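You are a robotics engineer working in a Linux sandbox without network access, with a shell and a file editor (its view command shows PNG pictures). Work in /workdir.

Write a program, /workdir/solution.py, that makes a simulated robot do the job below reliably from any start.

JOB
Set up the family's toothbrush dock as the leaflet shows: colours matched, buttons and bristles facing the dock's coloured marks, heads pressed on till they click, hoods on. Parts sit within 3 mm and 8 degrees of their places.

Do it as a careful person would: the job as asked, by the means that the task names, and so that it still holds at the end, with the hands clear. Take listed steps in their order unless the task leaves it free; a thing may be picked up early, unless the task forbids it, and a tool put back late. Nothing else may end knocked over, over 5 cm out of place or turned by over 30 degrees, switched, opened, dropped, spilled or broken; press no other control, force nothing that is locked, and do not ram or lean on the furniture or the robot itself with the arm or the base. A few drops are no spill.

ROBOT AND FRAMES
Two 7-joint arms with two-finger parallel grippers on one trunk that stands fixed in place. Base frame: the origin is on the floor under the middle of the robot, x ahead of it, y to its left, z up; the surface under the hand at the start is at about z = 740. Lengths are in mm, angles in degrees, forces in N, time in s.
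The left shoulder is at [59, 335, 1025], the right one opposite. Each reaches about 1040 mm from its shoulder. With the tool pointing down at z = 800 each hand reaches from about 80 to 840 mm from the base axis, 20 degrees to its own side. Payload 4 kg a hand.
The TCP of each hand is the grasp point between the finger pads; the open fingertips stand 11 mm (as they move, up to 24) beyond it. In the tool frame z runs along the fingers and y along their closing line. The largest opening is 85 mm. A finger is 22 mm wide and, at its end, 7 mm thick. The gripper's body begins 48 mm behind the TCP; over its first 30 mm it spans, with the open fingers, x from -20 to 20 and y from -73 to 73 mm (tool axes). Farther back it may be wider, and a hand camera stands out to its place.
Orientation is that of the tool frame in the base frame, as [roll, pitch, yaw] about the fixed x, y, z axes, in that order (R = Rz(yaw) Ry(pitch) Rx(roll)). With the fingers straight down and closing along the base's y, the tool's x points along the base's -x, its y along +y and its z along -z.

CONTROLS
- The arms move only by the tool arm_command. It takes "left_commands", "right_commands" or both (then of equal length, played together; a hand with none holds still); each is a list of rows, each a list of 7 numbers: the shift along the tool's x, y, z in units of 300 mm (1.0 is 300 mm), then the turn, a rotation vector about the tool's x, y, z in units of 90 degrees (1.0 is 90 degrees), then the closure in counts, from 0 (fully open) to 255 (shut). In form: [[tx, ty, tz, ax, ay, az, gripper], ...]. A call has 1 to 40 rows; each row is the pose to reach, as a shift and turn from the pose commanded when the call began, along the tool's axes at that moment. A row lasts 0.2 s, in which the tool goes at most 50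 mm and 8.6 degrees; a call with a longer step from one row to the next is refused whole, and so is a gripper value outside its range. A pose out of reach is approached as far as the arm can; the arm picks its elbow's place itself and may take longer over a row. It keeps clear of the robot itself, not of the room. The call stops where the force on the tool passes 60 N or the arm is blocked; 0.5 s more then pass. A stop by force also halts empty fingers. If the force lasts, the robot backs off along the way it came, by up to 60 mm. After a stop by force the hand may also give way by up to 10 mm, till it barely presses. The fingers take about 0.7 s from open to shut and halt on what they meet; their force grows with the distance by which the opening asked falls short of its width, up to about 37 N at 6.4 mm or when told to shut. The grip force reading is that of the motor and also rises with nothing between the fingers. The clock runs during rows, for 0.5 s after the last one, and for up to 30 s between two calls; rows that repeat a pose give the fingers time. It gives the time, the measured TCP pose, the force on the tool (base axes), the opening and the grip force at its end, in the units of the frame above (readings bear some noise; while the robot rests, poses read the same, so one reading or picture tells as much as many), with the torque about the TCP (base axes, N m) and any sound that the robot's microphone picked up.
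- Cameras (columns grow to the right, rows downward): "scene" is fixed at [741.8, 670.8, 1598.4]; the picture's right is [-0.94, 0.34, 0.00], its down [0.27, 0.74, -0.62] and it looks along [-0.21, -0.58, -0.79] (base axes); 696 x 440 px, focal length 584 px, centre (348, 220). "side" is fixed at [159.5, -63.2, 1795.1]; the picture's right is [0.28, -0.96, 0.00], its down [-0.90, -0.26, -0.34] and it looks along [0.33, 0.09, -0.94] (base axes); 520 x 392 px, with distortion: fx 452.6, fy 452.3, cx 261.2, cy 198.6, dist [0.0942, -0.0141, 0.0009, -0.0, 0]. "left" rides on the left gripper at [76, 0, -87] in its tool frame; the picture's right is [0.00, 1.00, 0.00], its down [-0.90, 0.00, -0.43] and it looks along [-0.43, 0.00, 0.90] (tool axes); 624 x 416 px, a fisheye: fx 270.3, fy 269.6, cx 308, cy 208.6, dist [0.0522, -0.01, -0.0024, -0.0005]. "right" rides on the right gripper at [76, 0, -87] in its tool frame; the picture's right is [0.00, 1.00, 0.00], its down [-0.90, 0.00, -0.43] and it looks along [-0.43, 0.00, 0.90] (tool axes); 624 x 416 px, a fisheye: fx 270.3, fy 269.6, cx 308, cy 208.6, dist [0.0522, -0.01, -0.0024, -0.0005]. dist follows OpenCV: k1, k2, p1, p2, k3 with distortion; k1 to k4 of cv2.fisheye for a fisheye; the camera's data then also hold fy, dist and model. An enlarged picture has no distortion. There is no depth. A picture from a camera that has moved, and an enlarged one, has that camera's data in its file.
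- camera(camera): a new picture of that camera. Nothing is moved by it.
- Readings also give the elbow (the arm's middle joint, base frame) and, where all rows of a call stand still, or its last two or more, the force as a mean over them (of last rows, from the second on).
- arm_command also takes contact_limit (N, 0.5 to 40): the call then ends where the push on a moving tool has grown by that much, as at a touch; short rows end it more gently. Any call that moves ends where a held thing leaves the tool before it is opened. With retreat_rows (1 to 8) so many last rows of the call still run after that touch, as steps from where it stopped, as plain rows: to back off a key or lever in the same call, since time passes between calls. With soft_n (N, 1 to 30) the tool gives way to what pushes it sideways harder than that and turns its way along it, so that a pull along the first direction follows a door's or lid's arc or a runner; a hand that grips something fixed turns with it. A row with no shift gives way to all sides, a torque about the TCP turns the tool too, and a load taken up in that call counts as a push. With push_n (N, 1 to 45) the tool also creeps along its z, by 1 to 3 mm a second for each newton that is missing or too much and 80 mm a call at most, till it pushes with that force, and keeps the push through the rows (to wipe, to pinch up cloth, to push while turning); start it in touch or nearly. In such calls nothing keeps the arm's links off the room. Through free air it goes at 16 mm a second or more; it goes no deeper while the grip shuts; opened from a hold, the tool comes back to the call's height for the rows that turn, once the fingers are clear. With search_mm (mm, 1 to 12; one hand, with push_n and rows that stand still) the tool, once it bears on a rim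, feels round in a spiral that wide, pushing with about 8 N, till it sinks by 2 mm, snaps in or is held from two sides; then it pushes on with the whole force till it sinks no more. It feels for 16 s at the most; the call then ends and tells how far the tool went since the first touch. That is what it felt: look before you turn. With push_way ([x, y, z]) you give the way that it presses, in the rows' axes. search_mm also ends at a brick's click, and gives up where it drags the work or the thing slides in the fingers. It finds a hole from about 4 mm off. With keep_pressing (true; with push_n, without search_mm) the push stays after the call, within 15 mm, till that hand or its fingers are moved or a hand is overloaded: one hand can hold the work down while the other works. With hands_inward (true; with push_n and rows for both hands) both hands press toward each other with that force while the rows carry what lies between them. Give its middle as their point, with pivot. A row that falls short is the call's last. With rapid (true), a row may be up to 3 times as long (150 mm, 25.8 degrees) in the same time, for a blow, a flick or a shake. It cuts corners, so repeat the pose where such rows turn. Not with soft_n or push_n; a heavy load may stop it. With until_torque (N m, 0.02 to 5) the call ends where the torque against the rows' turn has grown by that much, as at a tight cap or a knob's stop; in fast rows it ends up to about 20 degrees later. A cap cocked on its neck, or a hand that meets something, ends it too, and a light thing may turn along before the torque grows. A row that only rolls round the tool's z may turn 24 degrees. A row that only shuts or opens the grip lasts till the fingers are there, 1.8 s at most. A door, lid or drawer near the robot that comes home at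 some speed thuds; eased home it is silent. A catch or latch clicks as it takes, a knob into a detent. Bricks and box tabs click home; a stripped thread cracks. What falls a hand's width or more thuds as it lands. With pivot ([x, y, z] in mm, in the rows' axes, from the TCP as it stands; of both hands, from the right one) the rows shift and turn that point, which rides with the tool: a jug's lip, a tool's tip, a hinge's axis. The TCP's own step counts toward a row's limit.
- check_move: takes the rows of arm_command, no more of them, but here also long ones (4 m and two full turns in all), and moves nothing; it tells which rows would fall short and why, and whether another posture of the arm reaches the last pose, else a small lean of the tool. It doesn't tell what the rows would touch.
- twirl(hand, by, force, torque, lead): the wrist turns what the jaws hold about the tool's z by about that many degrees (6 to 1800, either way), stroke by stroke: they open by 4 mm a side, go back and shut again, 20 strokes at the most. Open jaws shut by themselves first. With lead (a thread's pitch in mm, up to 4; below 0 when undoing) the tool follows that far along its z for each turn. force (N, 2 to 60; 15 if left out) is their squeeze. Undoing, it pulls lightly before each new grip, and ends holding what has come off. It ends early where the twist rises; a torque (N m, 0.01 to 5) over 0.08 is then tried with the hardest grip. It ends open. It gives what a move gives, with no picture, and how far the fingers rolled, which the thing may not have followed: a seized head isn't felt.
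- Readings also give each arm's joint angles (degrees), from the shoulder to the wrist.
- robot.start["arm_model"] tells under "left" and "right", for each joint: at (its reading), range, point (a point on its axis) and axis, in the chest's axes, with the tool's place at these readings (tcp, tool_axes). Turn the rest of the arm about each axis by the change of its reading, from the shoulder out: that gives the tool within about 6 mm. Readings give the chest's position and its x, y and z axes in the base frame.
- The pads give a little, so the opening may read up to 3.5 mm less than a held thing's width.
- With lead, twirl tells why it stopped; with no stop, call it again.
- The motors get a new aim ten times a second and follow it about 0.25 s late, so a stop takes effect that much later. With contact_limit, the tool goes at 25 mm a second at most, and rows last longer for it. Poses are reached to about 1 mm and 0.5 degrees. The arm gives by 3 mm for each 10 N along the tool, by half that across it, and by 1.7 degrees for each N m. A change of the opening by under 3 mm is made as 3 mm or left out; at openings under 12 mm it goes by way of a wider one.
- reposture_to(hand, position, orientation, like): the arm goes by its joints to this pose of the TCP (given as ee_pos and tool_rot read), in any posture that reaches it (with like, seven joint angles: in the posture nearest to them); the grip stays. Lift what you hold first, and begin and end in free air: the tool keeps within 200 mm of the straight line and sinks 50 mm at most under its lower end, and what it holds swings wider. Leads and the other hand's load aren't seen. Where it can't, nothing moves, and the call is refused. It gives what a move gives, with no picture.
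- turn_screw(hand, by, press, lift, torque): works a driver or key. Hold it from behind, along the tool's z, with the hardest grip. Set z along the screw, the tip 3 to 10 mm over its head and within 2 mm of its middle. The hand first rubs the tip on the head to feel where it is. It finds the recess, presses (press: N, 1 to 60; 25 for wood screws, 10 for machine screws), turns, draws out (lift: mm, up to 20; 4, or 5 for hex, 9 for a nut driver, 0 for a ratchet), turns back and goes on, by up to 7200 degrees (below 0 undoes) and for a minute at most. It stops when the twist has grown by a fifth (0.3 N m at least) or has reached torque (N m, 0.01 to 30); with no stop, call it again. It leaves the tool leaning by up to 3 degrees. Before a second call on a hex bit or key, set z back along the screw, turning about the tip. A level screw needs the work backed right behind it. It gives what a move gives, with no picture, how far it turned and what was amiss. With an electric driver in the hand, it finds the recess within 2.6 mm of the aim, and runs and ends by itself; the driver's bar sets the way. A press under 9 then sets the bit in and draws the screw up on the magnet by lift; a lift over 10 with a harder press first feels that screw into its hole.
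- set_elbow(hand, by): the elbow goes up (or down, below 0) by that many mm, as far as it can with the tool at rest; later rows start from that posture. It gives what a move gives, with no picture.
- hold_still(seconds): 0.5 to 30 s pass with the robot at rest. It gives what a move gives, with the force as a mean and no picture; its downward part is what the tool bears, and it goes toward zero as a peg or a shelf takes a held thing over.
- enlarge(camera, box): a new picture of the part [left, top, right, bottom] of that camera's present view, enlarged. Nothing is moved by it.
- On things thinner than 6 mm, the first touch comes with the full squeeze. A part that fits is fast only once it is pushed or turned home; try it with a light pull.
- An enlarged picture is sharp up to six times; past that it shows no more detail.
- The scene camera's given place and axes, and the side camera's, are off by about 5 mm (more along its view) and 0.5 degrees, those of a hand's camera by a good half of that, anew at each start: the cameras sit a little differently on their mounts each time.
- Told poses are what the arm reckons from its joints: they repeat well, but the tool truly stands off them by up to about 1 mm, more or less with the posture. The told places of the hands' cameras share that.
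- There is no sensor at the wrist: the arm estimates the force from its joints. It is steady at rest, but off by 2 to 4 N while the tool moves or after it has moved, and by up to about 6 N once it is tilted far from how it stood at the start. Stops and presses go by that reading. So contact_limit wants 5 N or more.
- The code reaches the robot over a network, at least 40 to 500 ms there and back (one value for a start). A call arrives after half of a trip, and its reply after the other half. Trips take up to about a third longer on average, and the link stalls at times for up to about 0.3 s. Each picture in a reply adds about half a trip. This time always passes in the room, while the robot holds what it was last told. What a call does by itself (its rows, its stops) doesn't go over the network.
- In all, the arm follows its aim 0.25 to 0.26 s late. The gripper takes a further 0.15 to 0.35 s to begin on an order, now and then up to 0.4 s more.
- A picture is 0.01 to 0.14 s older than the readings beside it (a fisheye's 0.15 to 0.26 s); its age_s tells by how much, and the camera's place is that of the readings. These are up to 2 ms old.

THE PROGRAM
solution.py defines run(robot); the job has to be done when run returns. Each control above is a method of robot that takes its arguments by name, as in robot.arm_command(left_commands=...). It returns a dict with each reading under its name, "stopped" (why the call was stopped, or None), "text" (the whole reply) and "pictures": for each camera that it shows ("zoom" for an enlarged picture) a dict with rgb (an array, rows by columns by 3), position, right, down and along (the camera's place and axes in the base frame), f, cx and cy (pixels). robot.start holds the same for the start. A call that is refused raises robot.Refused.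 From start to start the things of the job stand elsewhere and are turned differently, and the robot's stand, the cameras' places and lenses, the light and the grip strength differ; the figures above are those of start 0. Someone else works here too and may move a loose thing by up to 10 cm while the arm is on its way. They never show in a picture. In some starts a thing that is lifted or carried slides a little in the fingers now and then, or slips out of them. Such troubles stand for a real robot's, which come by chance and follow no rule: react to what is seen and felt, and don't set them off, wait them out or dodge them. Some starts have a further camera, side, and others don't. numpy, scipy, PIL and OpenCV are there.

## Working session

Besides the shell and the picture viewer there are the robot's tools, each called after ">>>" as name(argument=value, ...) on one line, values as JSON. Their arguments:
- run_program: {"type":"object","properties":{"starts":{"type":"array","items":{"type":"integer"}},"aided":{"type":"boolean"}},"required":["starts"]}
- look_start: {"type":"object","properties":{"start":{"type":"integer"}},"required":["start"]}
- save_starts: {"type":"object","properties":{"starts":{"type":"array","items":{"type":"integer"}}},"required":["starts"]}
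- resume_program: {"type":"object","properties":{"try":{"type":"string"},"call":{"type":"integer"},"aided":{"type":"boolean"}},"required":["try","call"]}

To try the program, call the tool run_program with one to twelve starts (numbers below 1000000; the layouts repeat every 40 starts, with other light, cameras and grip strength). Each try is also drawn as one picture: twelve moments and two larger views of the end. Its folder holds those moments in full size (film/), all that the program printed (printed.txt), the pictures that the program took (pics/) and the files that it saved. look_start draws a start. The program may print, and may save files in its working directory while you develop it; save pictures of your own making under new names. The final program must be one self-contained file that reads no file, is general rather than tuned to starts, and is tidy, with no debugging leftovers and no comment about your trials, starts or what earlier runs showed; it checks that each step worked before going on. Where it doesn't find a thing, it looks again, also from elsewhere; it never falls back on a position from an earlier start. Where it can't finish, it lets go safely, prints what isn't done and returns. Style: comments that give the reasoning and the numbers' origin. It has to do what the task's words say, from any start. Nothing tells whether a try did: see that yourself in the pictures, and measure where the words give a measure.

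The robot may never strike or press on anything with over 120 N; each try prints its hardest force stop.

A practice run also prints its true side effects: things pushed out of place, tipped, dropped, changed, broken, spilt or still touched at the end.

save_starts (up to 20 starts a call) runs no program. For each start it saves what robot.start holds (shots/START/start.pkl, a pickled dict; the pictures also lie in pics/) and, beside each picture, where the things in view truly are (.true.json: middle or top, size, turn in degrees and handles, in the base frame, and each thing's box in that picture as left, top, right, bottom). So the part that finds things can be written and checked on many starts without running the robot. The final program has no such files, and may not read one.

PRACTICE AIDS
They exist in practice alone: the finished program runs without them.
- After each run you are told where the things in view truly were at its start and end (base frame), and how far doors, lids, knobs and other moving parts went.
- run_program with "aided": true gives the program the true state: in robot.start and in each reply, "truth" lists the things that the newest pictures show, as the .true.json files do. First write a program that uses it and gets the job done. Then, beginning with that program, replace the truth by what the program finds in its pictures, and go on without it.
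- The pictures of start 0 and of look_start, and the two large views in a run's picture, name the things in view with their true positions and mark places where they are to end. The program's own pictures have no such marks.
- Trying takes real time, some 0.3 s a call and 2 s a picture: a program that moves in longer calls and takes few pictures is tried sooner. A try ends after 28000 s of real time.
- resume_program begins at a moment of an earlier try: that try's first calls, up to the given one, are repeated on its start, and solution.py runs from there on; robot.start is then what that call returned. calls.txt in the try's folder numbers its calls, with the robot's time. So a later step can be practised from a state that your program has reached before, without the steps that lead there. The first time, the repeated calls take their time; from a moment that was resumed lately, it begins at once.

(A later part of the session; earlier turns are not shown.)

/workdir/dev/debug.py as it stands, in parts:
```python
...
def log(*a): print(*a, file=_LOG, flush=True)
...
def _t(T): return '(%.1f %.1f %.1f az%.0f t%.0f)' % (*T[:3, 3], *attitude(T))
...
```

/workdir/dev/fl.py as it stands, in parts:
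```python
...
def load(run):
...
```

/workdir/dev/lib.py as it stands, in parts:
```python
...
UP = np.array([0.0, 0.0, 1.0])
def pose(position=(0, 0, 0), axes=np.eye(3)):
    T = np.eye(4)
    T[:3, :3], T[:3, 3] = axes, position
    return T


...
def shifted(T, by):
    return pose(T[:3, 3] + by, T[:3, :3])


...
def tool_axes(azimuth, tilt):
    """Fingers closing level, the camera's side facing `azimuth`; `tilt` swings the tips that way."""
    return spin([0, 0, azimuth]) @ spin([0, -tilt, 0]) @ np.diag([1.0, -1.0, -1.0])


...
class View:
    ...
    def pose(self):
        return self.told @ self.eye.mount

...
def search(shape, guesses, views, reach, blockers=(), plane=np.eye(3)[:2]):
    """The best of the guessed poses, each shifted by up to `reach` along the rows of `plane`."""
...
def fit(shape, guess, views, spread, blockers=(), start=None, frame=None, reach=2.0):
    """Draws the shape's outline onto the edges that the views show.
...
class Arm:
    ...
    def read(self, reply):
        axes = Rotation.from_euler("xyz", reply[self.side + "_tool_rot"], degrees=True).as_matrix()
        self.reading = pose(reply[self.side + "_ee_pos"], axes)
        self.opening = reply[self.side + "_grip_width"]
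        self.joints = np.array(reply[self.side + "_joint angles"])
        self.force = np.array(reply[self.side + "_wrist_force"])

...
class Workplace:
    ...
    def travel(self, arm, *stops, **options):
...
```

View /tmp/m.png

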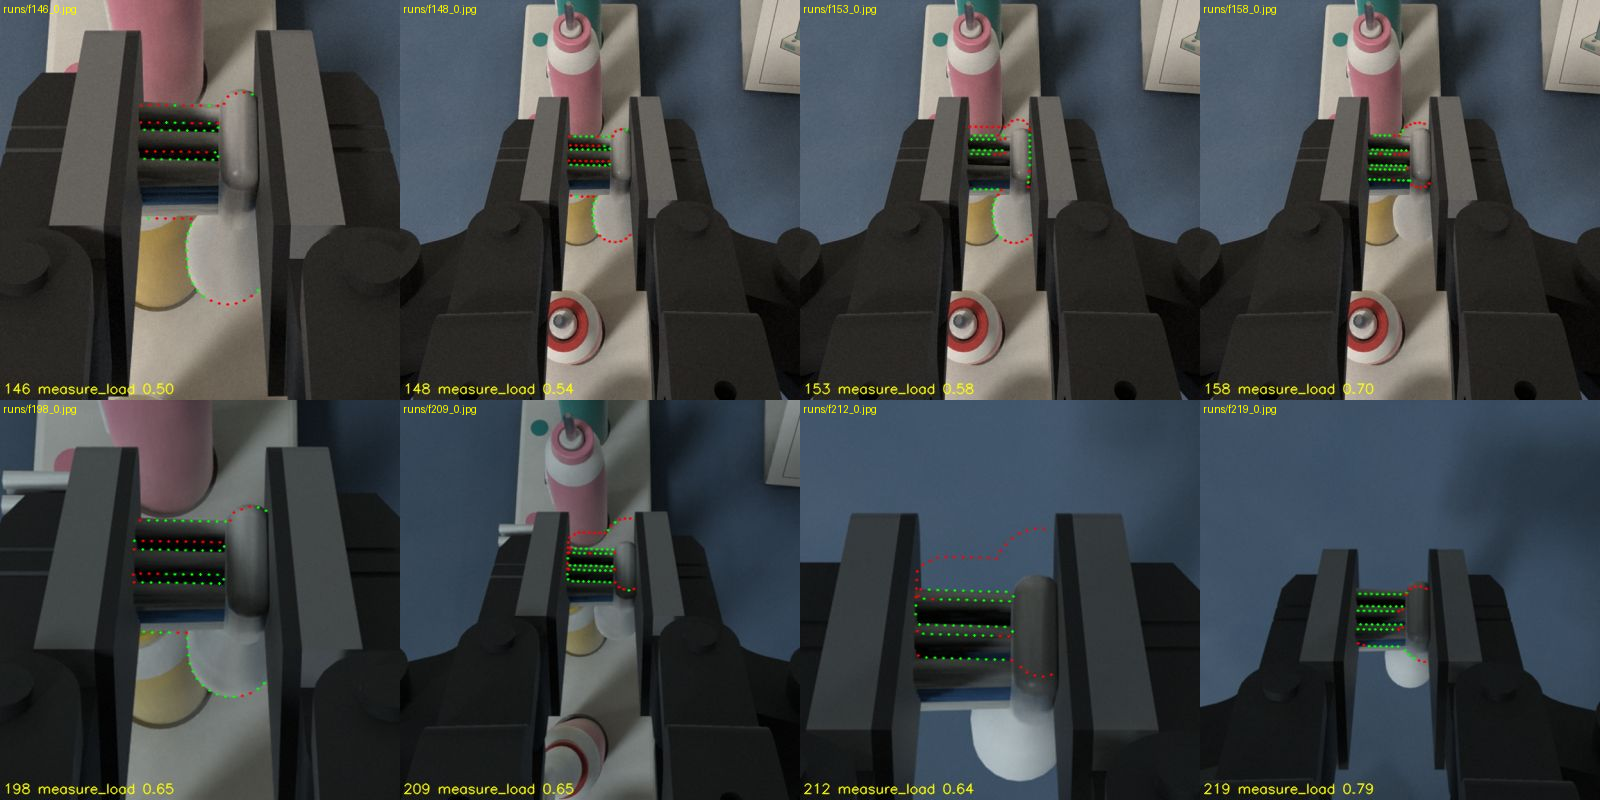

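```bash
cd /workdir && grep -H "SLID" runs/*/log.txt | sed 's/runs\///; s/log.txt:!! SLID//' | cut -c1-150; grep -H "left the\|slipped" runs/02[345]*/log.txt | sed 's/runs\///; s/log.txt://' | grep SETBACK | cut -c1-150
```

```text
016_start2/ red handle by [-0.2  0.7 -4.4] tool [-1.4 -0.4  4.2] t0 call 154
016_start2/ teal handle by [ 0.1  0.  -3.4] tool [-1.2 -0.1  3.2] t0 call 238
016_start2/ hood by [ 0.4 -1.9  1.2] tool [-1.1  0.2 -2. ] t0 call 570
017_start4/ head by [ 0.1  1.8 -2.6] tool [-1.3  0.6  2.8] t0 call 883
020_start4/ hood by [0.1 1.2 2.6] tool [-0.2 -0.  -2.9] t178 call 315
023_start11/ teal handle by [  6.   13.3 -15.6] tool [-18.6  -3.    9.9] t5 call 242
023_start8/ yellow handle by [1.2 0.1 2.2] tool [ 1.5  1.  -1.8] t91 call 276
024_start11/ teal handle by [  2.    6.7 -12.6] tool [-0.4 -5.6 13.3] t7 call 227
024_start11/ teal handle by [-1.6 -0.8 -1.7] tool [-2.3  0.2  0.5] t11 call 251
024_start11/ hood by [-1.2  0.6  2.2] tool [-0.4 -0.8 -2.4] t1 call 771
024_start13/ beaker by [-19.4  -1.8   7.6] tool [ -2.4  -0.4 -20.7] t28 call 73
024_start6/ pink handle by [-1.  -0.3 -3.2] tool [-2.5  0.3  2.2] t0 call 197
024_start6/ pink handle by [-2.2  0.4 -1. ] tool [-2.3 -0.4 -0.5] t5 call 234
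025_start14/ red handle by [-2.  -0.1 -1. ] tool [-2.1  0.5  0.3] t1 call 103
025_start15/ yellow collar ring by [-0.4 -1.4 -1.9] tool [-1.8  1.   1.1] t1 call 251
025_start15/ head by [-0.   0.6 -2.9] tool [-1.1 -0.6  2.7] t1 call 355
025_start17/ teal handle by [ 0.3  0.6 -3. ] tool [-0.5 -0.3  3. ] t1 call 184
023_start8/!! SETBACK the yellow handle slipped out of the fingers call 132
023_start8/!! SETBACK the yellow handle slipped out of the fingers call 244
023_start8/!! SETBACK the hood slipped out of the fingers call 678
024_start11/!! SETBACK the head slipped out of the fingers call 543
024_start11/!! SETBACK the head slipped out of the fingers call 573
024_start6/!! SETBACK the yellow collar ring slipped out of the fingers call 349
024_start6/!! SETBACK the head slipped out of the fingers call 518
025_start17/!! SETBACK the head slipped out of the fingers call 434
```

```bash
cd /workdir && cat dev/src/40_arm.py; cat dev/fl.py dev/st.py dev/ed.py
```

```text
# ---------------------------------------------------------------------------------------------
# One arm with its gripper and camera
# ---------------------------------------------------------------------------------------------

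UPPER_ARM, FOREARM, WRIST_TO_TCP = 421.0, 314.6, 309.5  # from robot.start["arm_model"]
CAMERA = pose((76, 0, -87), spin([0, -25.45, 0]) @ spin([0, 0, 90]))  # in the tool frame
PARK = np.array([400.0, 480.0, 1030.0])  # the left hand's; the right one's is its mirror image


class Setback(Exception):
    """A step didn't work out; the job looks at things again and tries anew."""


def beyond(value, limit, scale):
    return (max(value - limit, 0) / scale) ** 2


def attitude(T):
    """The azimuth and tilt that tool_axes takes, for a tool that closes about level."""
    azimuth = np.degrees(np.arctan2(T[0, 1], -T[1, 1]))
    return azimuth, np.degrees(np.arctan2(T[:3, 2] @ spin([0, 0, azimuth])[:, 0], -T[2, 2]))


class Arm:
    def __init__(self, robot, side):
        self.robot, self.side, self.sign = robot, side, 1 if side == "left" else -1
        self.shoulder = np.array([60, 330 * self.sign, robot.start["chest position"][2]])
        self.park = pose(PARK * (1, self.sign, 1), tool_axes(0, 0))
        self.eye = Eye()
        self.lens = View(robot.start["pictures"][side], self.eye)
        # The told camera and the told tool differ by a slowly changing shift of about 1 mm. All
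        # poses here go by the camera, since it does the measuring.
        self.shift = np.zeros(3)
        self.read(robot.start)
        self.shift = (self.lens.told @ inverse(CAMERA))[:3, 3] - self.pose[:3, 3]
        self.commanded = self.reading
        self.asked_opening = self.opening
        self.load = self.held = None  # the thing in the fingers, and its pose in the tool frame
        self.shunned = []  # poses that proved out of reach or otherwise bad

    def read(self, reply):
        axes = Rotation.from_euler("xyz", reply[self.side + "_tool_rot"], degrees=True).as_matrix()
        self.reading = pose(reply[self.side + "_ee_pos"], axes)
        self.opening = reply[self.side + "_grip_width"]
        self.joints = np.array(reply[self.side + "_joint angles"])
        self.force = np.array(reply[self.side + "_wrist_force"])

    @property
    def pose(self):
        return shifted(self.reading, self.shift)

    @property
    def aim(self):
        """The pose last commanded, from which the next rows count."""
        return shifted(self.commanded, self.shift)

    def wrist(self, T):
        return T[:3, 3] - WRIST_TO_TCP * T[:3, 2] - self.shoulder

    def strain(self, T):
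        """0 for an easy pose, growing as joints near their ends, inf out of reach (elbow up)."""
        wrist = self.wrist(T)
        span = np.linalg.norm(wrist)
        other_arm = np.linspace(self.shoulder[:2], PARK[:2] * (1, self.sign), 4) * (1, -1)  # when parked
        room = min(np.linalg.norm(p[:2] - other_arm, axis=1).min() for p in (T[:3, 3], wrist + self.shoulder))
        if not 290 < span < 725 or room < 240 or wrist[0] < 60:
            return np.inf
        if any(np.abs(T[:3, 3] - S[:3, 3]).max() < 20 and gap(T, S)[1] < 12 for S in self.shunned):
            return np.inf
        out = wrist / span
        normal = unit(np.cross(UP, out))
        along = (UPPER_ARM ** 2 - FOREARM ** 2 + span ** 2) / (2 * span)
        elbow = along * out + np.sqrt(UPPER_ARM ** 2 - along ** 2) * np.cross(out, normal)
        forearm = (wrist - elbow) / FOREARM
        hinge = unit(np.cross(forearm, T[:3, 2]))
        rise, twist, bend, roll = np.degrees(np.arccos(np.clip(
            [elbow @ np.cross(normal, UP) / UPPER_ARM, hinge @ normal, forearm @ T[:3, 2], -hinge @ T[:3, 1]],
            -1, 1)))
        if bend > 114 or twist > 130 or roll > 168:  # the wrist's joints end at 117 and 175
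            return np.inf
        return (beyond(span, 640, 40) + beyond(380, span, 45) + beyond(bend, 98, 8) + beyond(35, bend, 12)
                + beyond(twist, 70, 25) + beyond(roll, 115, 25) + beyond(rise, 80, 12) + beyond(330, room, 60))

    def rows(self, poses, opening):
        closure = int(round(np.interp(opening, (0, 18.5, 52, 85), (255, 200, 100, 0))))  # as measured
        rows, turn = [], np.zeros(3)
        for T in poses:
            step = inverse(self.aim) @ T
            short = spin_vector(step[:3, :3])
            # Past a half turn the same rotation vector has to go on growing, not flip over.
            turn = min(short, short - 360 * unit(short), key=lambda v, last=turn: np.linalg.norm(v - last))
            rows.append([*(step[:3, 3] / 300).tolist(), *(turn / 90).tolist(), closure])
        return {self.side + "_commands": rows}

    def can_follow(self, path):
        keep = np.unique(np.linspace(0, len(path) - 1, 40).round().astype(int))
        try:
            reply = self.robot.check_move(**self.rows([path[i] for i in keep], self.asked_opening))
        except self.robot.Refused:
            return False
        return "fall short" not in reply["text"]

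    def move(self, path, step=45.0, rest=2, **options):
        """Goes through the poses. Returns the last reply, whose "stopped" tells of an early end."""
        poses = [self.aim]
        for T in path:
            start, (distance, angle) = poses[-1], gap(poses[-1], T)
            count = int(max(distance / step, angle / 6.5)) + 1
            poses += [between(start, T, (i + 1) / count) for i in range(count)]
        poses = poses[1:] + poses[-1:] * rest
        while poses:
            # Rotation vectors wrap at a half turn, so one call stays well short of that.
            count = len(list(itertools.takewhile(lambda T: gap(self.aim, T)[1] < 120, poses[:40])))
            part, poses = poses[:count], poses[count:]
            before = self.aim
            reply = self.robot.arm_command(**self.rows(part, self.asked_opening), **options)
            self.read(reply)
            distance, angle = gap(part[-1], self.pose)
            if options and distance > 1.2 and not reply["stopped"]:
                trust = 0.0  # the tool is held back by what it presses on, and the command stands
            elif reply["stopped"] or distance > 2.5 or angle > 1.5 or gap(before, part[-1])[0] > 150:
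                trust = 1.0
            else:
                trust = 0.35  # the tool lands some 0.3 mm off its aim, anew each time
            self.commanded = shifted(between(part[-1], self.pose, trust), -self.shift)
            if reply["stopped"] or (poses and (distance > 25 or angle > 8)):
                break
        return reply

    def go(self, path, step=45.0):
        """A move through free air, which has to arrive."""
        reply = self.move(path, step)
        if not reply["stopped"] and 3 < gap(self.pose, path[-1])[0] < 25:  # the arm may lag, or its aim have drifted
            reply = self.move(path[-1:], step)
        self.check_load()
        distance, angle = gap(self.pose, path[-1])
        if reply["stopped"] or distance > 4 or angle > 2.5:
            self.shunned.append(path[-1])
            raise Setback(f"the {self.side} hand didn't get where it was sent")

    def feel(self, path, limit=7.0, step=3.0):
        """A slow move that ends at a touch. The force reading wanders by 4 N, hence the limit."""
        reply = self.move(path, step=step, rest=1, contact_limit=limit)
        self.ease()
        return reply

    def press(self, force):
        """Pushes down, harder step by step, till there is a click. Returns whether there was one."""
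        start, unloaded = self.pose, self.force[2]
        for _ in range(14):
            missing = force - (self.force[2] - unloaded)
            drift = self.pose[:3, 3] - start[:3, 3]
            if missing < 0 or drift[2] < -16:  # nothing has further than that to go
                break
            # The arm pushes with up to 3.3 N for each mm. It yields sideways too, which is steered out.
            step = -drift * (1, 1, 0) - np.clip(missing / 3.3, 2, 6) * UP
            reply = self.move([shifted(self.aim, step)], step=4, rest=1, contact_limit=28)
            if reply["stopped"] or reply.get("heard"):
                break
        self.ease()
        return bool(reply.get("heard"))

    def ease(self):
        """Takes the push off, so that the tool doesn't lunge when it comes free."""
        if gap(self.pose, self.aim)[0] > 1.2:
            self.move([self.pose], step=12)

    def grip(self, opening):
        self.asked_opening = float(np.clip(opening, 0, 85))
        self.move([], rest=4)

    def raise_elbow(self):
        """The elbow drifts aside from move to move, and then the wrist's joints run out sooner."""
        if abs(self.joints[2]) > 25:
            with contextlib.suppress(self.robot.Refused):
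                self.read(self.robot.set_elbow(hand=self.side, by=200))
                self.commanded = self.reading

    def check_load(self):
        """The fingers are asked to shut further than their load lets them, so a loss shows."""
        if self.load and self.opening < self.load.gripped_at - 2.5:
            thing, self.load = self.load, None
            thing.lose(self.pose @ self.held)
            raise Setback(f"the {thing} slipped out of the fingers")

    def view_of(self, picture):
        tool = told_pose(picture) @ inverse(CAMERA)
        self.shift += 0.4 * (tool[:3, 3] - self.pose[:3, 3])
        return View(picture, self.eye, [(finger_shape(self.opening) + HAND_BODY[:1], tool)])

    def look(self):
        return self.view_of(self.robot.camera(camera=self.side)["pictures"][self.side])

    def zoom(self, points, border):
        """An enlarged picture that shows the points with `border` mm round them."""
        camera = self.pose @ CAMERA @ self.eye.mount
        pixels = self.lens.pixels(np.reshape(points, (-1, 3)), camera)
        nearest = np.linalg.norm(np.reshape(points, (-1, 3)) - camera[:3, 3], axis=1).min()
        size = np.array(self.lens.rgb.shape[1::-1])
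        half = np.clip(np.ptp(pixels, axis=0).max() / 2 + border * self.lens.focal[0] / nearest, 40, 170)
        middle = np.clip((pixels.min(axis=0) + pixels.max(axis=0)) / 2, half, size - half)
        box = [int(v) for v in (*(middle - half), *(middle + half))]
        return self.view_of(self.robot.enlarge(camera=self.side, box=box)["pictures"]["zoom"])


"""load the fits of a run"""
from dbg import *
import os
def load(run):
    run=glob.glob(f'/workdir/runs/{run}*')[0] if not os.path.isdir(run) else run
    pics={}
    for j in glob.glob(run+'/pics/*.json'):
        if 'true' in j: continue
        p=json.load(open(j)); pics[tuple(np.round(list(p['position'])+[p['f'],p['cx'],p['cy']],2))]=j.replace('.json','.png')
    mk=lambda s:[Piece(*p) for p in s]
    out=[None]; f=open(run+'/fits.pkl','rb')
    while True:
        try: out.append(pickle.load(f))
        except EOFError: break
    def get(i):
        d=dict(out[i]); d['shape']=mk(d['shape']); d['blockers']=[(mk(s),T) for s,T in d['blockers']]; vs=[]
        for v in d['views']:
            e=Eye(); e.mount=v['mount']; e.table_tint=v['tint']
            vs.append(View(loadpic(pics[tuple(np.round(v['n'],2))]),e,[(mk(s),T) for s,T in v['blockers']]))
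        d['views']=vs; return d
    get.raw=out
    return get
"""offline job from a run's state"""
from dbg import *
import types
def fake(run,n):
    run=glob.glob(f'/workdir/runs/{run}*')[0]
    f=max(s for s in glob.glob(run+'/state*.pkl') if int(s[-8:-4])<=n); d=pickle.load(open(f,'rb'))
    st=pickle.load(open(glob.glob('/workdir/shots/*/start.pkl')[0],'rb'))
    s=Job(types.SimpleNamespace(start=st,Refused=KeyError))
    for a, v in zip(s.arms, d['arms']): a.eye.mount, a.eye.table_tint, a.shift, a.commanded, a.asked_opening = v
    s.room.set_table(np.unpackbits(d['table'])[:GRID[..., 0].size].reshape(GRID.shape[:2]) > 0); s.colours = d['colours']
    s.dock, s.rack, s.leaflet = [Body(nm, sh, v[0]) for nm, sh, v in zip(('dock','rack','leaflet'),(DOCK, RACK, LEAFLET), d['fixed'])]
    s.parts = []
    for k, c, T, more in d['parts']:
        s.parts.append(Part(STEPS[k], c, T)); vars(s.parts[-1]).update(more)
    s.room.bodies = [s.dock, s.leaflet, s.rack, *s.parts]; s.run=run
    return s
def wide(s,name):
    p=loadpic(f'{s.run}/pics/{name}.png'); arm=s.arms['left' in name]
    return View(p,arm.eye,[(finger_shape(85)+HAND_BODY[:1],told_pose(p)@inverse(CAMERA))])
def chart_im(c,box=(330,900,-550,550),k=3):
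    i0,i1,j0,j1=[int(v) for v in ((box[0]-200)/3,(box[1]-200)/3,(box[2]+750)/3,(box[3]+750)/3)]
    c=np.asarray(c,np.float32)[i0:i1,j0:j1][::-1,::-1]
    if c.ndim==2: c=np.dstack([c]*3)
    return cv2.resize(np.uint8(np.clip(c,0,1)*255),None,fx=k,fy=k,interpolation=cv2.INTER_NEAREST)
S='/workdir/dev/src/10_shapes.py';V='/workdir/dev/src/20_vision.py';U='/workdir/dev/src/30_survey.py';A='/workdir/dev/src/40_arm.py';P='/workdir/dev/src/50_plan.py';J='/workdir/dev/src/60_job.py';D='/workdir/dev/debug.py';H='/workdir/dev/src/00_head.py'
def sub(f,a,b):
    s=open(f).read(); assert s.count(a)==1,(f,a,s.count(a)); open(f,'w').write(s.replace(a,b))
def span(f,a,b,new):
    """replace from the start of a up to (not including) b"""
    s=open(f).read(); assert s.count(a)==1,(f,a,s.count(a)); i=s.index(a); j=s.index(b,i+len(a)) if b else len(s); open(f,'w').write(s[:i]+new+s[j:])
```

```bash
cd /workdir && ls -t dev/*.py | head -20; python3 - <<'E'
import re,glob
for f in sorted(glob.glob('runs/025*/log.txt')):
    L=open(f).read().split('\n'); kind=None; i=0; out=[]
    while i<len(L):
        l=L[i]
        if l.startswith('  TAKE'): kind=re.search(r'TAKE (.*?) \(',l).group(1).split()[-1]; face=re.search(r'face \[\s*([\d.]+)',l).group(1); tilt=re.search(r'tilt (\S+)',l).group(1)
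        if 'measure_load' in l and 'fit' in l:
            g=[]
            while 'measure_load' in L[i] or 'truth' in L[i]:
                if 'measure_load' in L[i]:
                    m=re.search(r'fit(\d+).* s=(\S+) e=(\S+)',L[i]); g.append((int(m[1]),float(m[2]),float(m[3])))
                i+=1
            if len(g)>2 and g[0][0]<270:
                b=max(g[3:],key=lambda t:t[2])
                out.append(f'{kind} f{face} t{tilt} #{g[0][0]} firm {g[0][1:]} dd {g[1][1:]} firm2 {g[2][1:]} sw {b}')
            continue
        i+=1
    print(f); print('\n'.join(out))
E
```

```text
dev/lib.py
dev/debug.py
dev/stats.py
dev/t.py
dev/h1.py
dev/drop.py
dev/st.py
dev/ed.py
dev/pl.py
dev/fl.py
dev/world.py
dev/shapefit.py
dev/dbg.py
dev/rect.py
dev/trial0.py
dev/kin0.py
dev/base0.py
runs/025_start14/log.txt

runs/025_start15/log.txt

runs/025_start16/log.txt

runs/025_start17/log.txt
head f270. t20 #156 firm (0.65, 23.0) dd (0.67, 24.0) firm2 (0.59, 18.0) sw (159, 0.63, 23.0)
runs/025_start18/log.txt
head f270. t10 #136 firm (0.67, 30.0) dd (0.67, 31.0) firm2 (0.65, 28.0) sw (143, 0.65, 25.0)
runs/025_start19/log.txt
beaker f60. t20 #19 firm (0.63, 76.0) dd (0.64, 79.0) firm2 (0.64, 81.0) sw (26, 0.65, 85.0)
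head f180. t62 #125 firm (0.61, 22.0) dd (0.61, 22.0) firm2 (0.62, 23.0) sw (132, 0.68, 29.0)
head f180. t54 #146 firm (0.5, 9.0) dd (0.48, 7.0) firm2 (0.54, 12.0) sw (158, 0.7, 22.0)
head f180. t54 #160 firm (0.55, 11.0) dd (0.59, 14.0) firm2 (0.62, 17.0) sw (164, 0.73, 29.0)
head f180. t46 #198 firm (0.65, 21.0) dd (0.65, 21.0) firm2 (0.59, 16.0) sw (209, 0.65, 21.0)
head f180. t46 #212 firm (0.64, 20.0) dd (0.61, 17.0) firm2 (0.6, 17.0) sw (219, 0.79, 28.0)
head f180. t46 #229 firm (0.65, 22.0) dd (0.64, 21.0) firm2 (0.56, 14.0) sw (240, 0.65, 21.0)
head f180. t46 #243 firm (0.61, 18.0) dd (0.61, 18.0) firm2 (0.65, 20.0) sw (249, 0.67, 22.0)
```

```bash
cd /workdir && sed -n 728,790p runs/025_start19/log.txt | grep -v "fit\|truth" | cut -c1-250 | uniq | head -50; grep -c "check failed" runs/02[345]*/log.txt
```

```text
  FOUND head lost=False (624.0 -175.2 748.0 y9.2 l94.4)
FILL head -75.0 call 568 real 1097
  TAKE head (624.0 -175.2 748.0 y9.2 l94.4) right face [ 0.   0.3 12. ] tilt 10 open 28 cost 2.6 goal (532.5 23.0 747.0 y-60.0 l90.0)
      #571 r take (687.9 -164.9 812.8 az9 t10) e[-0.2  0.   0.3] w27.1 F[ 1.3  1.5 -0.7] J[  -9   65  -57   69 -120  -64  140]
      #573 r reach_for (688.4 -164.0 793.9 az9 t10) e[-0.4  0.6  0.4] w27.1 F[ 0.5  0.2 -0.7] J[  -8   66  -56   70 -119  -63  139]
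      #574 r reach_for (688.8 -164.8 768.5 az9 t10) e[ 0.  -0.2  0. ] w27.1 F[0.8 0.4 0.4] J[  -8   68  -55   71 -118  -60  138]
      #576 r grip (689.0 -164.7 768.9 az9 t10) e w12.0 F[0.7 0.6 0.4] J[  -8   68  -55   71 -118  -60  138]
      #577 r take (688.3 -164.6 782.1 az9 t10) e[-0.6  0.  -0.5] w12.0 F[-0.4  0.4 -1.6] J[  -8   67  -56   70 -118  -62  138]
  SETDOWN (532.5 23.0 747.0 y-60.0 l90.0) call 577
      #579 r set_down (563.5 -32.1 801.4 az-60 t14) e[-0.4 -0.5  0.3] w12.0 F[ 0.7  0.  -1.9] J[  20   59  -39   73 -129  -69   52]
      #581 r set_down (564.2 -31.5 780.7 az-60 t14) e[ 0.2  0.3 -0.4] w12.0 F[-0.2  0.9 -1.1] J[  20   61  -39   72 -129  -68   52]
      #582 r set_down (563.9 -31.9 771.6 az-60 t14) e[-0.1 -0.1  2.5] w12.0 F[1.1 0.2 1. ] J[  20   61  -38   73 -128  -67   51] STOP the force on the tool changed by as much
      #583 r grip (564.0 -31.8 771.6 az-60 t14) e w22.1 F[1.3 0.2 0.5] J[  20   61  -38   73 -128  -67   51]
      #584 r let_go (563.8 -31.9 796.6 az-60 t14) e[-0.1 -0.   0. ] w22.1 F[ 0.9  0.9 -2.5] J[  19   59  -40   72 -129  -69   52]
FILL head -75.0 call 584 real 1126
   check failed right: : row 8, 9,  row 8: joint 7 at its end (1 is at the shoulder); short by 3.0 mm and 2.0 degrees; another posture of the arm reaches the last pos
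   check failed right: : row 9, 10, row 9: joint 7 at its end (1 is at the shoulder); short by 11.0 mm and 13.0 degrees; another posture of the arm reaches the last p
  TAKE head (532.5 23.0 747.0 y-60.0 l90.0) right face [ 0.   0.3 12. ] tilt 20 open 28 cost 2.4 goal (532.5 23.0 747.0 y-60.0 l90.0)
      #599 r take (562.3 -27.8 813.5 az-60 t20) e[ 0.3  0.2 -0.2] w28.1 F[ 0.2 -0.4 -1.1] J[  24   59  -37   70 -128  -74   50]
      #601 r reach_for (562.7 -30.7 794.6 az-59 t20) e[-0.1  0.  -0.1] w28.1 F[ 0.2  1.  -1.4] J[  24   60  -36   71 -126  -72   49]
      #602 r reach_for (562.9 -30.6 769.7 az-59 t20) e[0.1 0.1 0. ] w28.1 F[-0.5  1.2 -0.4] J[  24   62  -36   72 -125  -70   48]
      #604 r grip (562.9 -30.9 769.6 az-59 t20) e w12.0 F[-0.6  1.3 -0.5] J[  24   62  -36   72 -125  -70   48]
      #605 r take (562.7 -30.9 783.9 az-59 t20) e[-0.1 -0.   0.2] w12.0 F[ 0.7  1.  -1.8] J[  24   61  -36   71 -126  -71   49]
  SETDOWN (532.5 23.0 747.0 y-60.0 l90.0) call 605
      #606 r set_down (562.1 -28.3 802.3 az-60 t24) e[-0.1  0.2 -0. ] w12.0 F[ 1.   1.1 -0.7] J[  27   60  -34   70 -125  -76   47]
      #608 r set_down (562.4 -29.2 782.1 az-60 t24) e[ 0.1 -0.4 -0.3] w12.0 F[0.6 0.9 0.3] J[  28   62  -34   70 -124  -74   46]
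      #609 r set_down (562.9 -28.9 772.3 az-60 t24) e[ 0.6 -0.1  1.9] w12.0 F[-0.6  1.   3.7] J[  28   63  -34   70 -124  -73   45]
      #610 r set_down (562.9 -28.9 772.3 az-60 t24) e[0. 0. 0.] w12.0 F[-0.1  1.9  0.5] J[  28   63  -34   70 -124  -73   45]
      #611 r grip (562.9 -28.9 772.3 az-60 t24) e w22.1 F[-0.1  1.9  0.1] J[  28   63  -34   70 -124  -73   45]
      #612 r let_go (562.6 -28.9 797.3 az-60 t24) e[-0.3  0.   0. ] w22.1 F[ 0.5  1.4 -1.2] J[  27   60  -35   70 -125  -75   47]
FILL head -75.0 call 612 real 1154
   check failed right: : row 9, 10, row 9: joint 7 at its end (1 is at the shoulder); short by 25.0 mm and 14.0 degrees; another posture of the arm reaches the last p
runs/023_start10/log.txt:13
runs/023_start11/log.txt:2
runs/023_start6/log.txt:0
runs/023_start7/log.txt:13
runs/023_start8/log.txt:16
runs/023_start9/log.txt:37
runs/024_start11/log.txt:0
runs/024_start12/log.txt:0
runs/024_start13/log.txt:3
runs/024_start6/log.txt:7
runs/025_start14/log.txt:0
runs/025_start15/log.txt:0
runs/025_start16/log.txt:0
runs/025_start17/log.txt:0
runs/025_start18/log.txt:0
runs/025_start19/log.txt:2070
```

```bash
cd /workdir && python3 - <<'E'
import re,glob,numpy as np
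for f in sorted(glob.glob('runs/0[12]*/log.txt')):
    st={'r':1,'l':1}; out=[]; J3=[]
    for l in open(f):
        m=re.match(r'\s+#(\d+) (\w) (\w+) (\(.*?\)).*J\[(.*?)\]',l)
        if m:
            J=np.array(m[5].split(),int); s=1 if J[5]>0 else -1; J3.append(J)
            if s!=st[m[2]]: out.append(f'#{m[1]} {m[2]} {m[3]} {m[4]} {J}'); st[m[2]]=s
    if out: print(f); print('   '+'\n   '.join(out[:6]))
E
python3 - <<'E'
import pickle,glob
st=pickle.load(open(glob.glob('/workdir/shots/*/start.pkl')[0],'rb'))
m=st['arm_model']['right']
print(m if not isinstance(m,dict) else {k:v for k,v in m.items()})
E
```

```text
runs/023_start7/log.txt
   #619 l carry_to_dock (731.3 -73.1 1017.4 az-16 t46) [  32   42   -9   69 -138  -32  130]
runs/025_start19/log.txt
   #382 r carry_to_dock (777.2 57.6 1009.6 az4 t54) [  48   47   20   67 -143  -26  116]
{'at': [-16.94, 29.09, -52.29, 80.26, 22.85, 81.64, 144.97], 'range': [[-175.0, 175.0], [-126.0, 126.0], [-175.0, 175.0], [2.0, 145.0], [-175.0, 175.0], [-117.0, 117.0], [-175.0, 175.0]], 'point': [[60.0, -330.0, -128.4], [58.4, -335.1, 0.0], [154.4, -371.0, 183.8], [249.2, -395.8, 370.1], [414.9, -272.4, 342.3], [500.6, -212.0, 326.9], [500.5, -211.8, 159.5]], 'axis': [[0.0, 0.0, 1.0], [0.2914, 0.9566, 0.0], [-0.4651, 0.1417, -0.8739], [-0.4831, 0.7866, 0.3846], [-0.8099, -0.5684, 0.1452], [-0.5744, 0.8186, 0.0005], [0.0002, -0.0005, 1.0]], 'slides': [False, False, False, False, False, False, False], 'tcp': [500.4, -211.7, 17.4], 'tool_axes': [[-1.0, -0.0005, 0.0002], [-0.0005, 1.0, 0.0005], [-0.0002, 0.0005, -1.0]]}
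```

```bash
cd /workdir && cat dev/h1.py; cat build.py; grep -n " park " runs/025_start18/log.txt | head -8 | cut -c1-170; ls runs/025_start19/state*.pkl | sed -n 25,45p
```

```text
def _all(tag):
    tr = _LAST[0].get('truth') or []
    tr = tr['things'] if isinstance(tr, dict) else tr
    log('TRUTH', tag, len(tr), '; '.join(f"{t['name'].replace('toothbrush ', '').replace('collar ', '')} {int(t['centre'][1])} y{t.get('yaw')}" for t in tr if 'centre' in t and t['centre'][2] > 820))
def _HOOK(job):
    for x in SOCKETS_X[:3]:
        head = [p for p in job.stack(x) if p.kind is HEADS][0]
        pts = on_axis(head.pose, 40, 74)
        for side in (180, 130):
            arm = job.look_aslant(pts, side); v = arm.zoom(pts, 8); _all(f'{x} {side}')
            bl = job.blockers(head.pose, [head])
            g = search(HEAD, turned(head.pose, np.arange(-20, 21, 4)), [v], 4, bl)
            r = fit(HEAD, g, [v], (2, 2, 1, 1, 1, 8), bl)
    for _ in range(4):
        for _ in range(3): job.robot.hold_still(seconds=30)
        arm.zoom(pts, 8); _all('wait')
"""build.py [debug files...] [stateNNNN.pkl to resume from]"""
import sys,glob
src=''.join(open(f).read() for f in sorted(glob.glob('/workdir/dev/src/*.py')))
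extra=''.join('\n\n'+(f'_RESUME = {open(f,"rb").read()!r}\n' if f.endswith('.pkl') else open(f).read()) for f in sys.argv[1:])
open('/workdir/solution.py','w').write(src.rstrip('\n')+'\n'+extra)
open('/workdir/dev/lib.py','w').write(src)
2:      #2 l park (400.3 480.5 1030.3 az-0 t0) e[0.3 0.5 0.3] w85.1 F[ 1.  -0.8  0.4] J[-24  10   0  98   0  72  24]
7:      #16 r park (400.0 -480.3 1029.5 az0 t0) e[-0.  -0.3 -0.5] w85.1 F[0.  0.6 0.8] J[-57  14 -40  98   9  72  14]
26:      #44 l park (399.9 479.3 1030.1 az0 t-0) e[-0.1 -0.7  0.1] w85.1 F[ 0.  -1.2 -0.6] J[-22  10   2  98   0  72  24]
70:      #80 r park (400.9 -479.3 1031.4 az0 t-0) e[0.9 0.7 1.4] w85.1 F[-1.  -0.5  0.4] J[ 9 11 40 99 -7 72 33]
351:      #310 l park (400.5 480.3 1029.7 az-0 t0) e[ 0.5  0.3 -0.3] w85.1 F[ 0.6 -0.6 -0.7] J[-21  10   4  98  -1  72  25]
432:      #387 r park (400.7 -479.9 1030.5 az-0 t-0) e[0.7 0.1 0.5] w22.1 F[-0.4 -0.2 -0.8] J[-17  10   8  98  -2  72  26]
439:      #391 l park (399.5 480.1 1030.6 az-0 t-0) e[-0.5  0.1  0.6] w85.1 F[-0.4 -1.8 -0.1] J[-20  10   4  98  -1  72  25]
477:      #422 r park (399.8 -479.5 1029.0 az0 t0) e[-0.2  0.5 -1. ] w84.8 F[-0.5 -1.1  0.2] J[-59  15 -44  97  11  72  13]
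runs/025_start19/state0395.pkl
runs/025_start19/state0423.pkl
runs/025_start19/state0426.pkl
runs/025_start19/state0430.pkl
runs/025_start19/state0464.pkl
runs/025_start19/state0467.pkl
runs/025_start19/state0473.pkl
runs/025_start19/state0490.pkl
runs/025_start19/state0518.pkl
runs/025_start19/state0521.pkl
runs/025_start19/state0545.pkl
runs/025_start19/state0548.pkl
runs/025_start19/state0568.pkl
runs/025_start19/state0584.pkl
runs/025_start19/state0612.pkl
runs/025_start19/state0640.pkl
runs/025_start19/state0668.pkl
runs/025_start19/state0696.pkl
runs/025_start19/state0724.pkl
runs/025_start19/state0752.pkl
runs/025_start19/state0780.pkl
```

```bash
cd /workdir && cat > dev/h2.py <<'E'
def _HOOK(job):
    arm = job.arms[0]
    job.travel(arm, shifted(arm.park, 60 * UP))
    def rp(T, like):
        try:
            r = job.robot.reposture_to(hand=arm.side, position=[float(v) for v in T[:3, 3]], orientation=Rotation.from_matrix(T[:3, :3]).as_euler('xyz', degrees=True).tolist(), like=like)
            arm.read(r); arm.commanded = arm.reading; log('RP ok', _t(arm.pose), arm.joints, r['t'], r['text'][:200].replace('\n', ' ')); return True
        except job.robot.Refused as e: log('RP refused', e); return False
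    log('t', job.robot.hold_still(seconds=0.5)['t'])
    like = [20, 10, 0, 98, 0, 72, -24]
    if not rp(arm.reading, like):
        for tilt in 30, 50, 65, 80:
            job.travel(arm, pose((560, -380, 1130 + tilt), tool_axes(0, tilt)))
            if rp(arm.reading, like): break
E
python3 build.py dev/debug.py dev/h2.py runs/025_start19/state0584.pkl
```

```text
(no output)
```

>>> resume_program(try="025_start19", call=584)

```text
start 19: the program ran to its end; ended at 1207 s after 9 calls; force stops 0; side effects: none; picture: runs/026_start19/film.png
truly, at the start (base frame, mm): toothbrush dock middle [805.0, 35.0, 757.0], turned -176.0 degrees; rinsing beaker middle [667.0, -112.0, 780.0], turned -32.0 degrees; teal toothbrush handle middle [676.0, 416.0, 825.0], turned -56.0 degrees; teal collar ring middle [636.0, -278.0, 744.0], turned -4.0 degrees; bristle hood middle [587.0, -319.0, 754.0], turned -14.0 degrees; pink toothbrush handle middle [475.0, 313.0, 825.0], turned -155.0 degrees; pink collar ring middle [581.0, 30.0, 744.0], turned -19.0 degrees; bristle hood middle [512.0, -127.0, 754.0], turned -142.0 degrees; yellow toothbrush handle middle [591.0, 170.0, 825.0], turned -27.0 degrees; yellow collar ring middle [700.0, 290.0, 744.0], turned -79.0 degrees; bristle hood middle [591.0, -248.0, 754.0], turned 162.0 degrees; red toothbrush handle middle [716.0, 161.0, 825.0], turned -67.0 degrees; red collar ring middle [474.0, 246.0, 744.0], turned -30.0 degrees; bristle hood middle [814.0, -232.0, 754.0], turned 144.0 degrees; toothbrush head middle [753.0, -216.0, 793.0], turned -104.0 degrees; toothbrush head middle [742.0, -265.0, 793.0], turned -104.0 degrees
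truly, at the end (base frame, mm): toothbrush dock middle [805.0, 35.0, 757.0], turned -176.0 degrees; rinsing beaker middle [686.0, 27.0, 802.0], turned -73.0 degrees; teal toothbrush handle middle [940.0, 44.0, 833.0], turned -176.0 degrees; teal collar ring middle [940.0, 44.0, 893.0], turned 28.0 degrees; bristle hood middle [587.0, -319.0, 754.0], turned -14.0 degrees; pink toothbrush handle middle [880.0, 40.0, 834.0], turned -176.0 degrees; pink collar ring middle [880.0, 39.0, 893.0], turned 45.0 degrees; bristle hood middle [512.0, -127.0, 754.0], turned -142.0 degrees; yellow toothbrush handle middle [819.0, 36.0, 833.0], turned -176.0 degrees; yellow collar ring middle [820.0, 37.0, 893.0], turned -151.0 degrees; bristle hood middle [591.0, -248.0, 754.0], turned 162.0 degrees; red toothbrush handle middle [760.0, 32.0, 833.0], turned -176.0 degrees; red collar ring middle [759.0, 31.0, 893.0], turned -120.0 degrees; bristle hood middle [814.0, -232.0, 754.0], turned 144.0 degrees; toothbrush head middle [550.0, -9.0, 748.0], turned -149.0 degrees; toothbrush head middle [759.0, 35.0, 935.0], turned -175.0 degrees
```

```bash
cd /workdir && cat runs/026_start19/log.txt | cut -c1-330
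```

```text
      #2 r _HOOK (399.6 -480.5 1090.0 az-0 t0) e[-0.4 -0.5  0. ] w22.1 F[ 0.3 -0.9 -1. ] J[ -78   38  -98   88 -142  -96  162]
t 1192.0
!! REFUSED reposture_to it found no way there; nothing moved
RP refused it found no way there; nothing moved
      #6 r _HOOK (560.2 -379.2 1159.6 az-0 t30) e[ 0.2  0.8 -0.4] w22.1 F[ 0.9  0.5 -0.6] J[ -66   32  -98   87 -134  -71  150]
RP ok (560.1 -379.1 1159.9 az-0 t30) [-10.3   4.7  -2.2  88.2  -4.6  57.4   9.3] 1206.6 t: 1206.6 left_ee_pos: [400.3, 479.4, 1031.5] left_tool_rot: [-179.6, 0.2, 0.0] left_wrist_force: [0.1, -0.4, -2.0] left_moment: [0.16, 0.05, 0.14] left_grip_width: 85.2 left_grip_force: 0.0 left_join
END calls 7 real 770
```

```bash
cd /workdir && cat dev/t.py | head -60; sed -n 1,200p dev/src/00_head.py
```

```text
from st import *
s=fake('017_start4',1047)
for p in s.parts:
    if p.kind is HOODS and p.socket is None:
        t=time.time(); w=s.room.pinches(s.arms,apply(p.pose,p.points),[p]); print(p,show(p.pose),len(w),round(time.time()-t,1),[(round(c,1),a.side,np.round(attitude(T)),round(x,1)) for c,a,T,x in w[:3]])
"""Sets up the toothbrush dock in the leaflet's order: beaker, handles, collar rings, heads, hoods.

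All lengths are mm and all angles degrees. Poses are 4 x 4 matrices in the base frame.
"""
import collections
import contextlib
import copy
import functools
import itertools

import cv2
import numpy as np
from scipy import ndimage, optimize
from scipy.spatial import ConvexHull
from scipy.spatial.transform import Rotation

# ---------------------------------------------------------------------------------------------
# Poses
# ---------------------------------------------------------------------------------------------

UP = np.array([0.0, 0.0, 1.0])


def pose(position=(0, 0, 0), axes=np.eye(3)):
    T = np.eye(4)
    T[:3, :3], T[:3, 3] = axes, position
    return T


def spin(vector):
    return Rotation.from_rotvec(vector, degrees=True).as_matrix()


def spin_vector(axes):
    return Rotation.from_matrix(axes).as_rotvec(degrees=True)


def upright(position, yaw=0.0):
    return pose(position, spin([0, 0, yaw]))


def shifted(T, by):
    return pose(T[:3, 3] + by, T[:3, :3])


def turned(T, angles, pivot=None, axis=UP):
    """T turned by each of the angles about an axis through `pivot`, or through its origin."""
    pivot = T[:3, 3] if pivot is None else pivot
    return [pose(pivot, spin(angle * axis)) @ shifted(T, -pivot) for angle in angles]


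def inverse(T):
    return pose(-T[:3, :3].T @ T[:3, 3], T[:3, :3].T)


def apply(T, points):
    return np.asarray(points, float) @ T[:3, :3].T + T[:3, 3]


def bearing_of(vector):
    return np.degrees(np.arctan2(vector[1], vector[0]))


def yaw_of(T):
    return bearing_of(T[:, 0])


def lean_of(T):
    return np.degrees(np.arccos(np.clip(T[2, 2], -1, 1)))


def wrap(angle, period=360.0):
    return (angle + period / 2) % period - period / 2


def unit(vector):
    return vector / np.maximum(np.linalg.norm(vector, axis=-1, keepdims=True), 1e-9)


def gap(A, B):
    """Distance and angle between two poses."""
    return np.linalg.norm(A[:3, 3] - B[:3, 3]), np.linalg.norm(spin_vector(A[:3, :3].T @ B[:3, :3]))


def between(A, B, share):
    turn = spin(share * spin_vector(A[:3, :3].T @ B[:3, :3]))
    return pose(A[:3, 3] + share * (B[:3, 3] - A[:3, 3]), A[:3, :3] @ turn)


def grid_of(*lines):
    return [np.array(point, float) for point in itertools.product(*lines)]


def on_axis(T, *heights):
    return apply(T, np.outer(heights, UP))


def tool_axes(azimuth, tilt):
    """Fingers closing level, the camera's side facing `azimuth`; `tilt` swings the tips that way."""
    return spin([0, 0, azimuth]) @ spin([0, -tilt, 0]) @ np.diag([1.0, -1.0, -1.0])
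```

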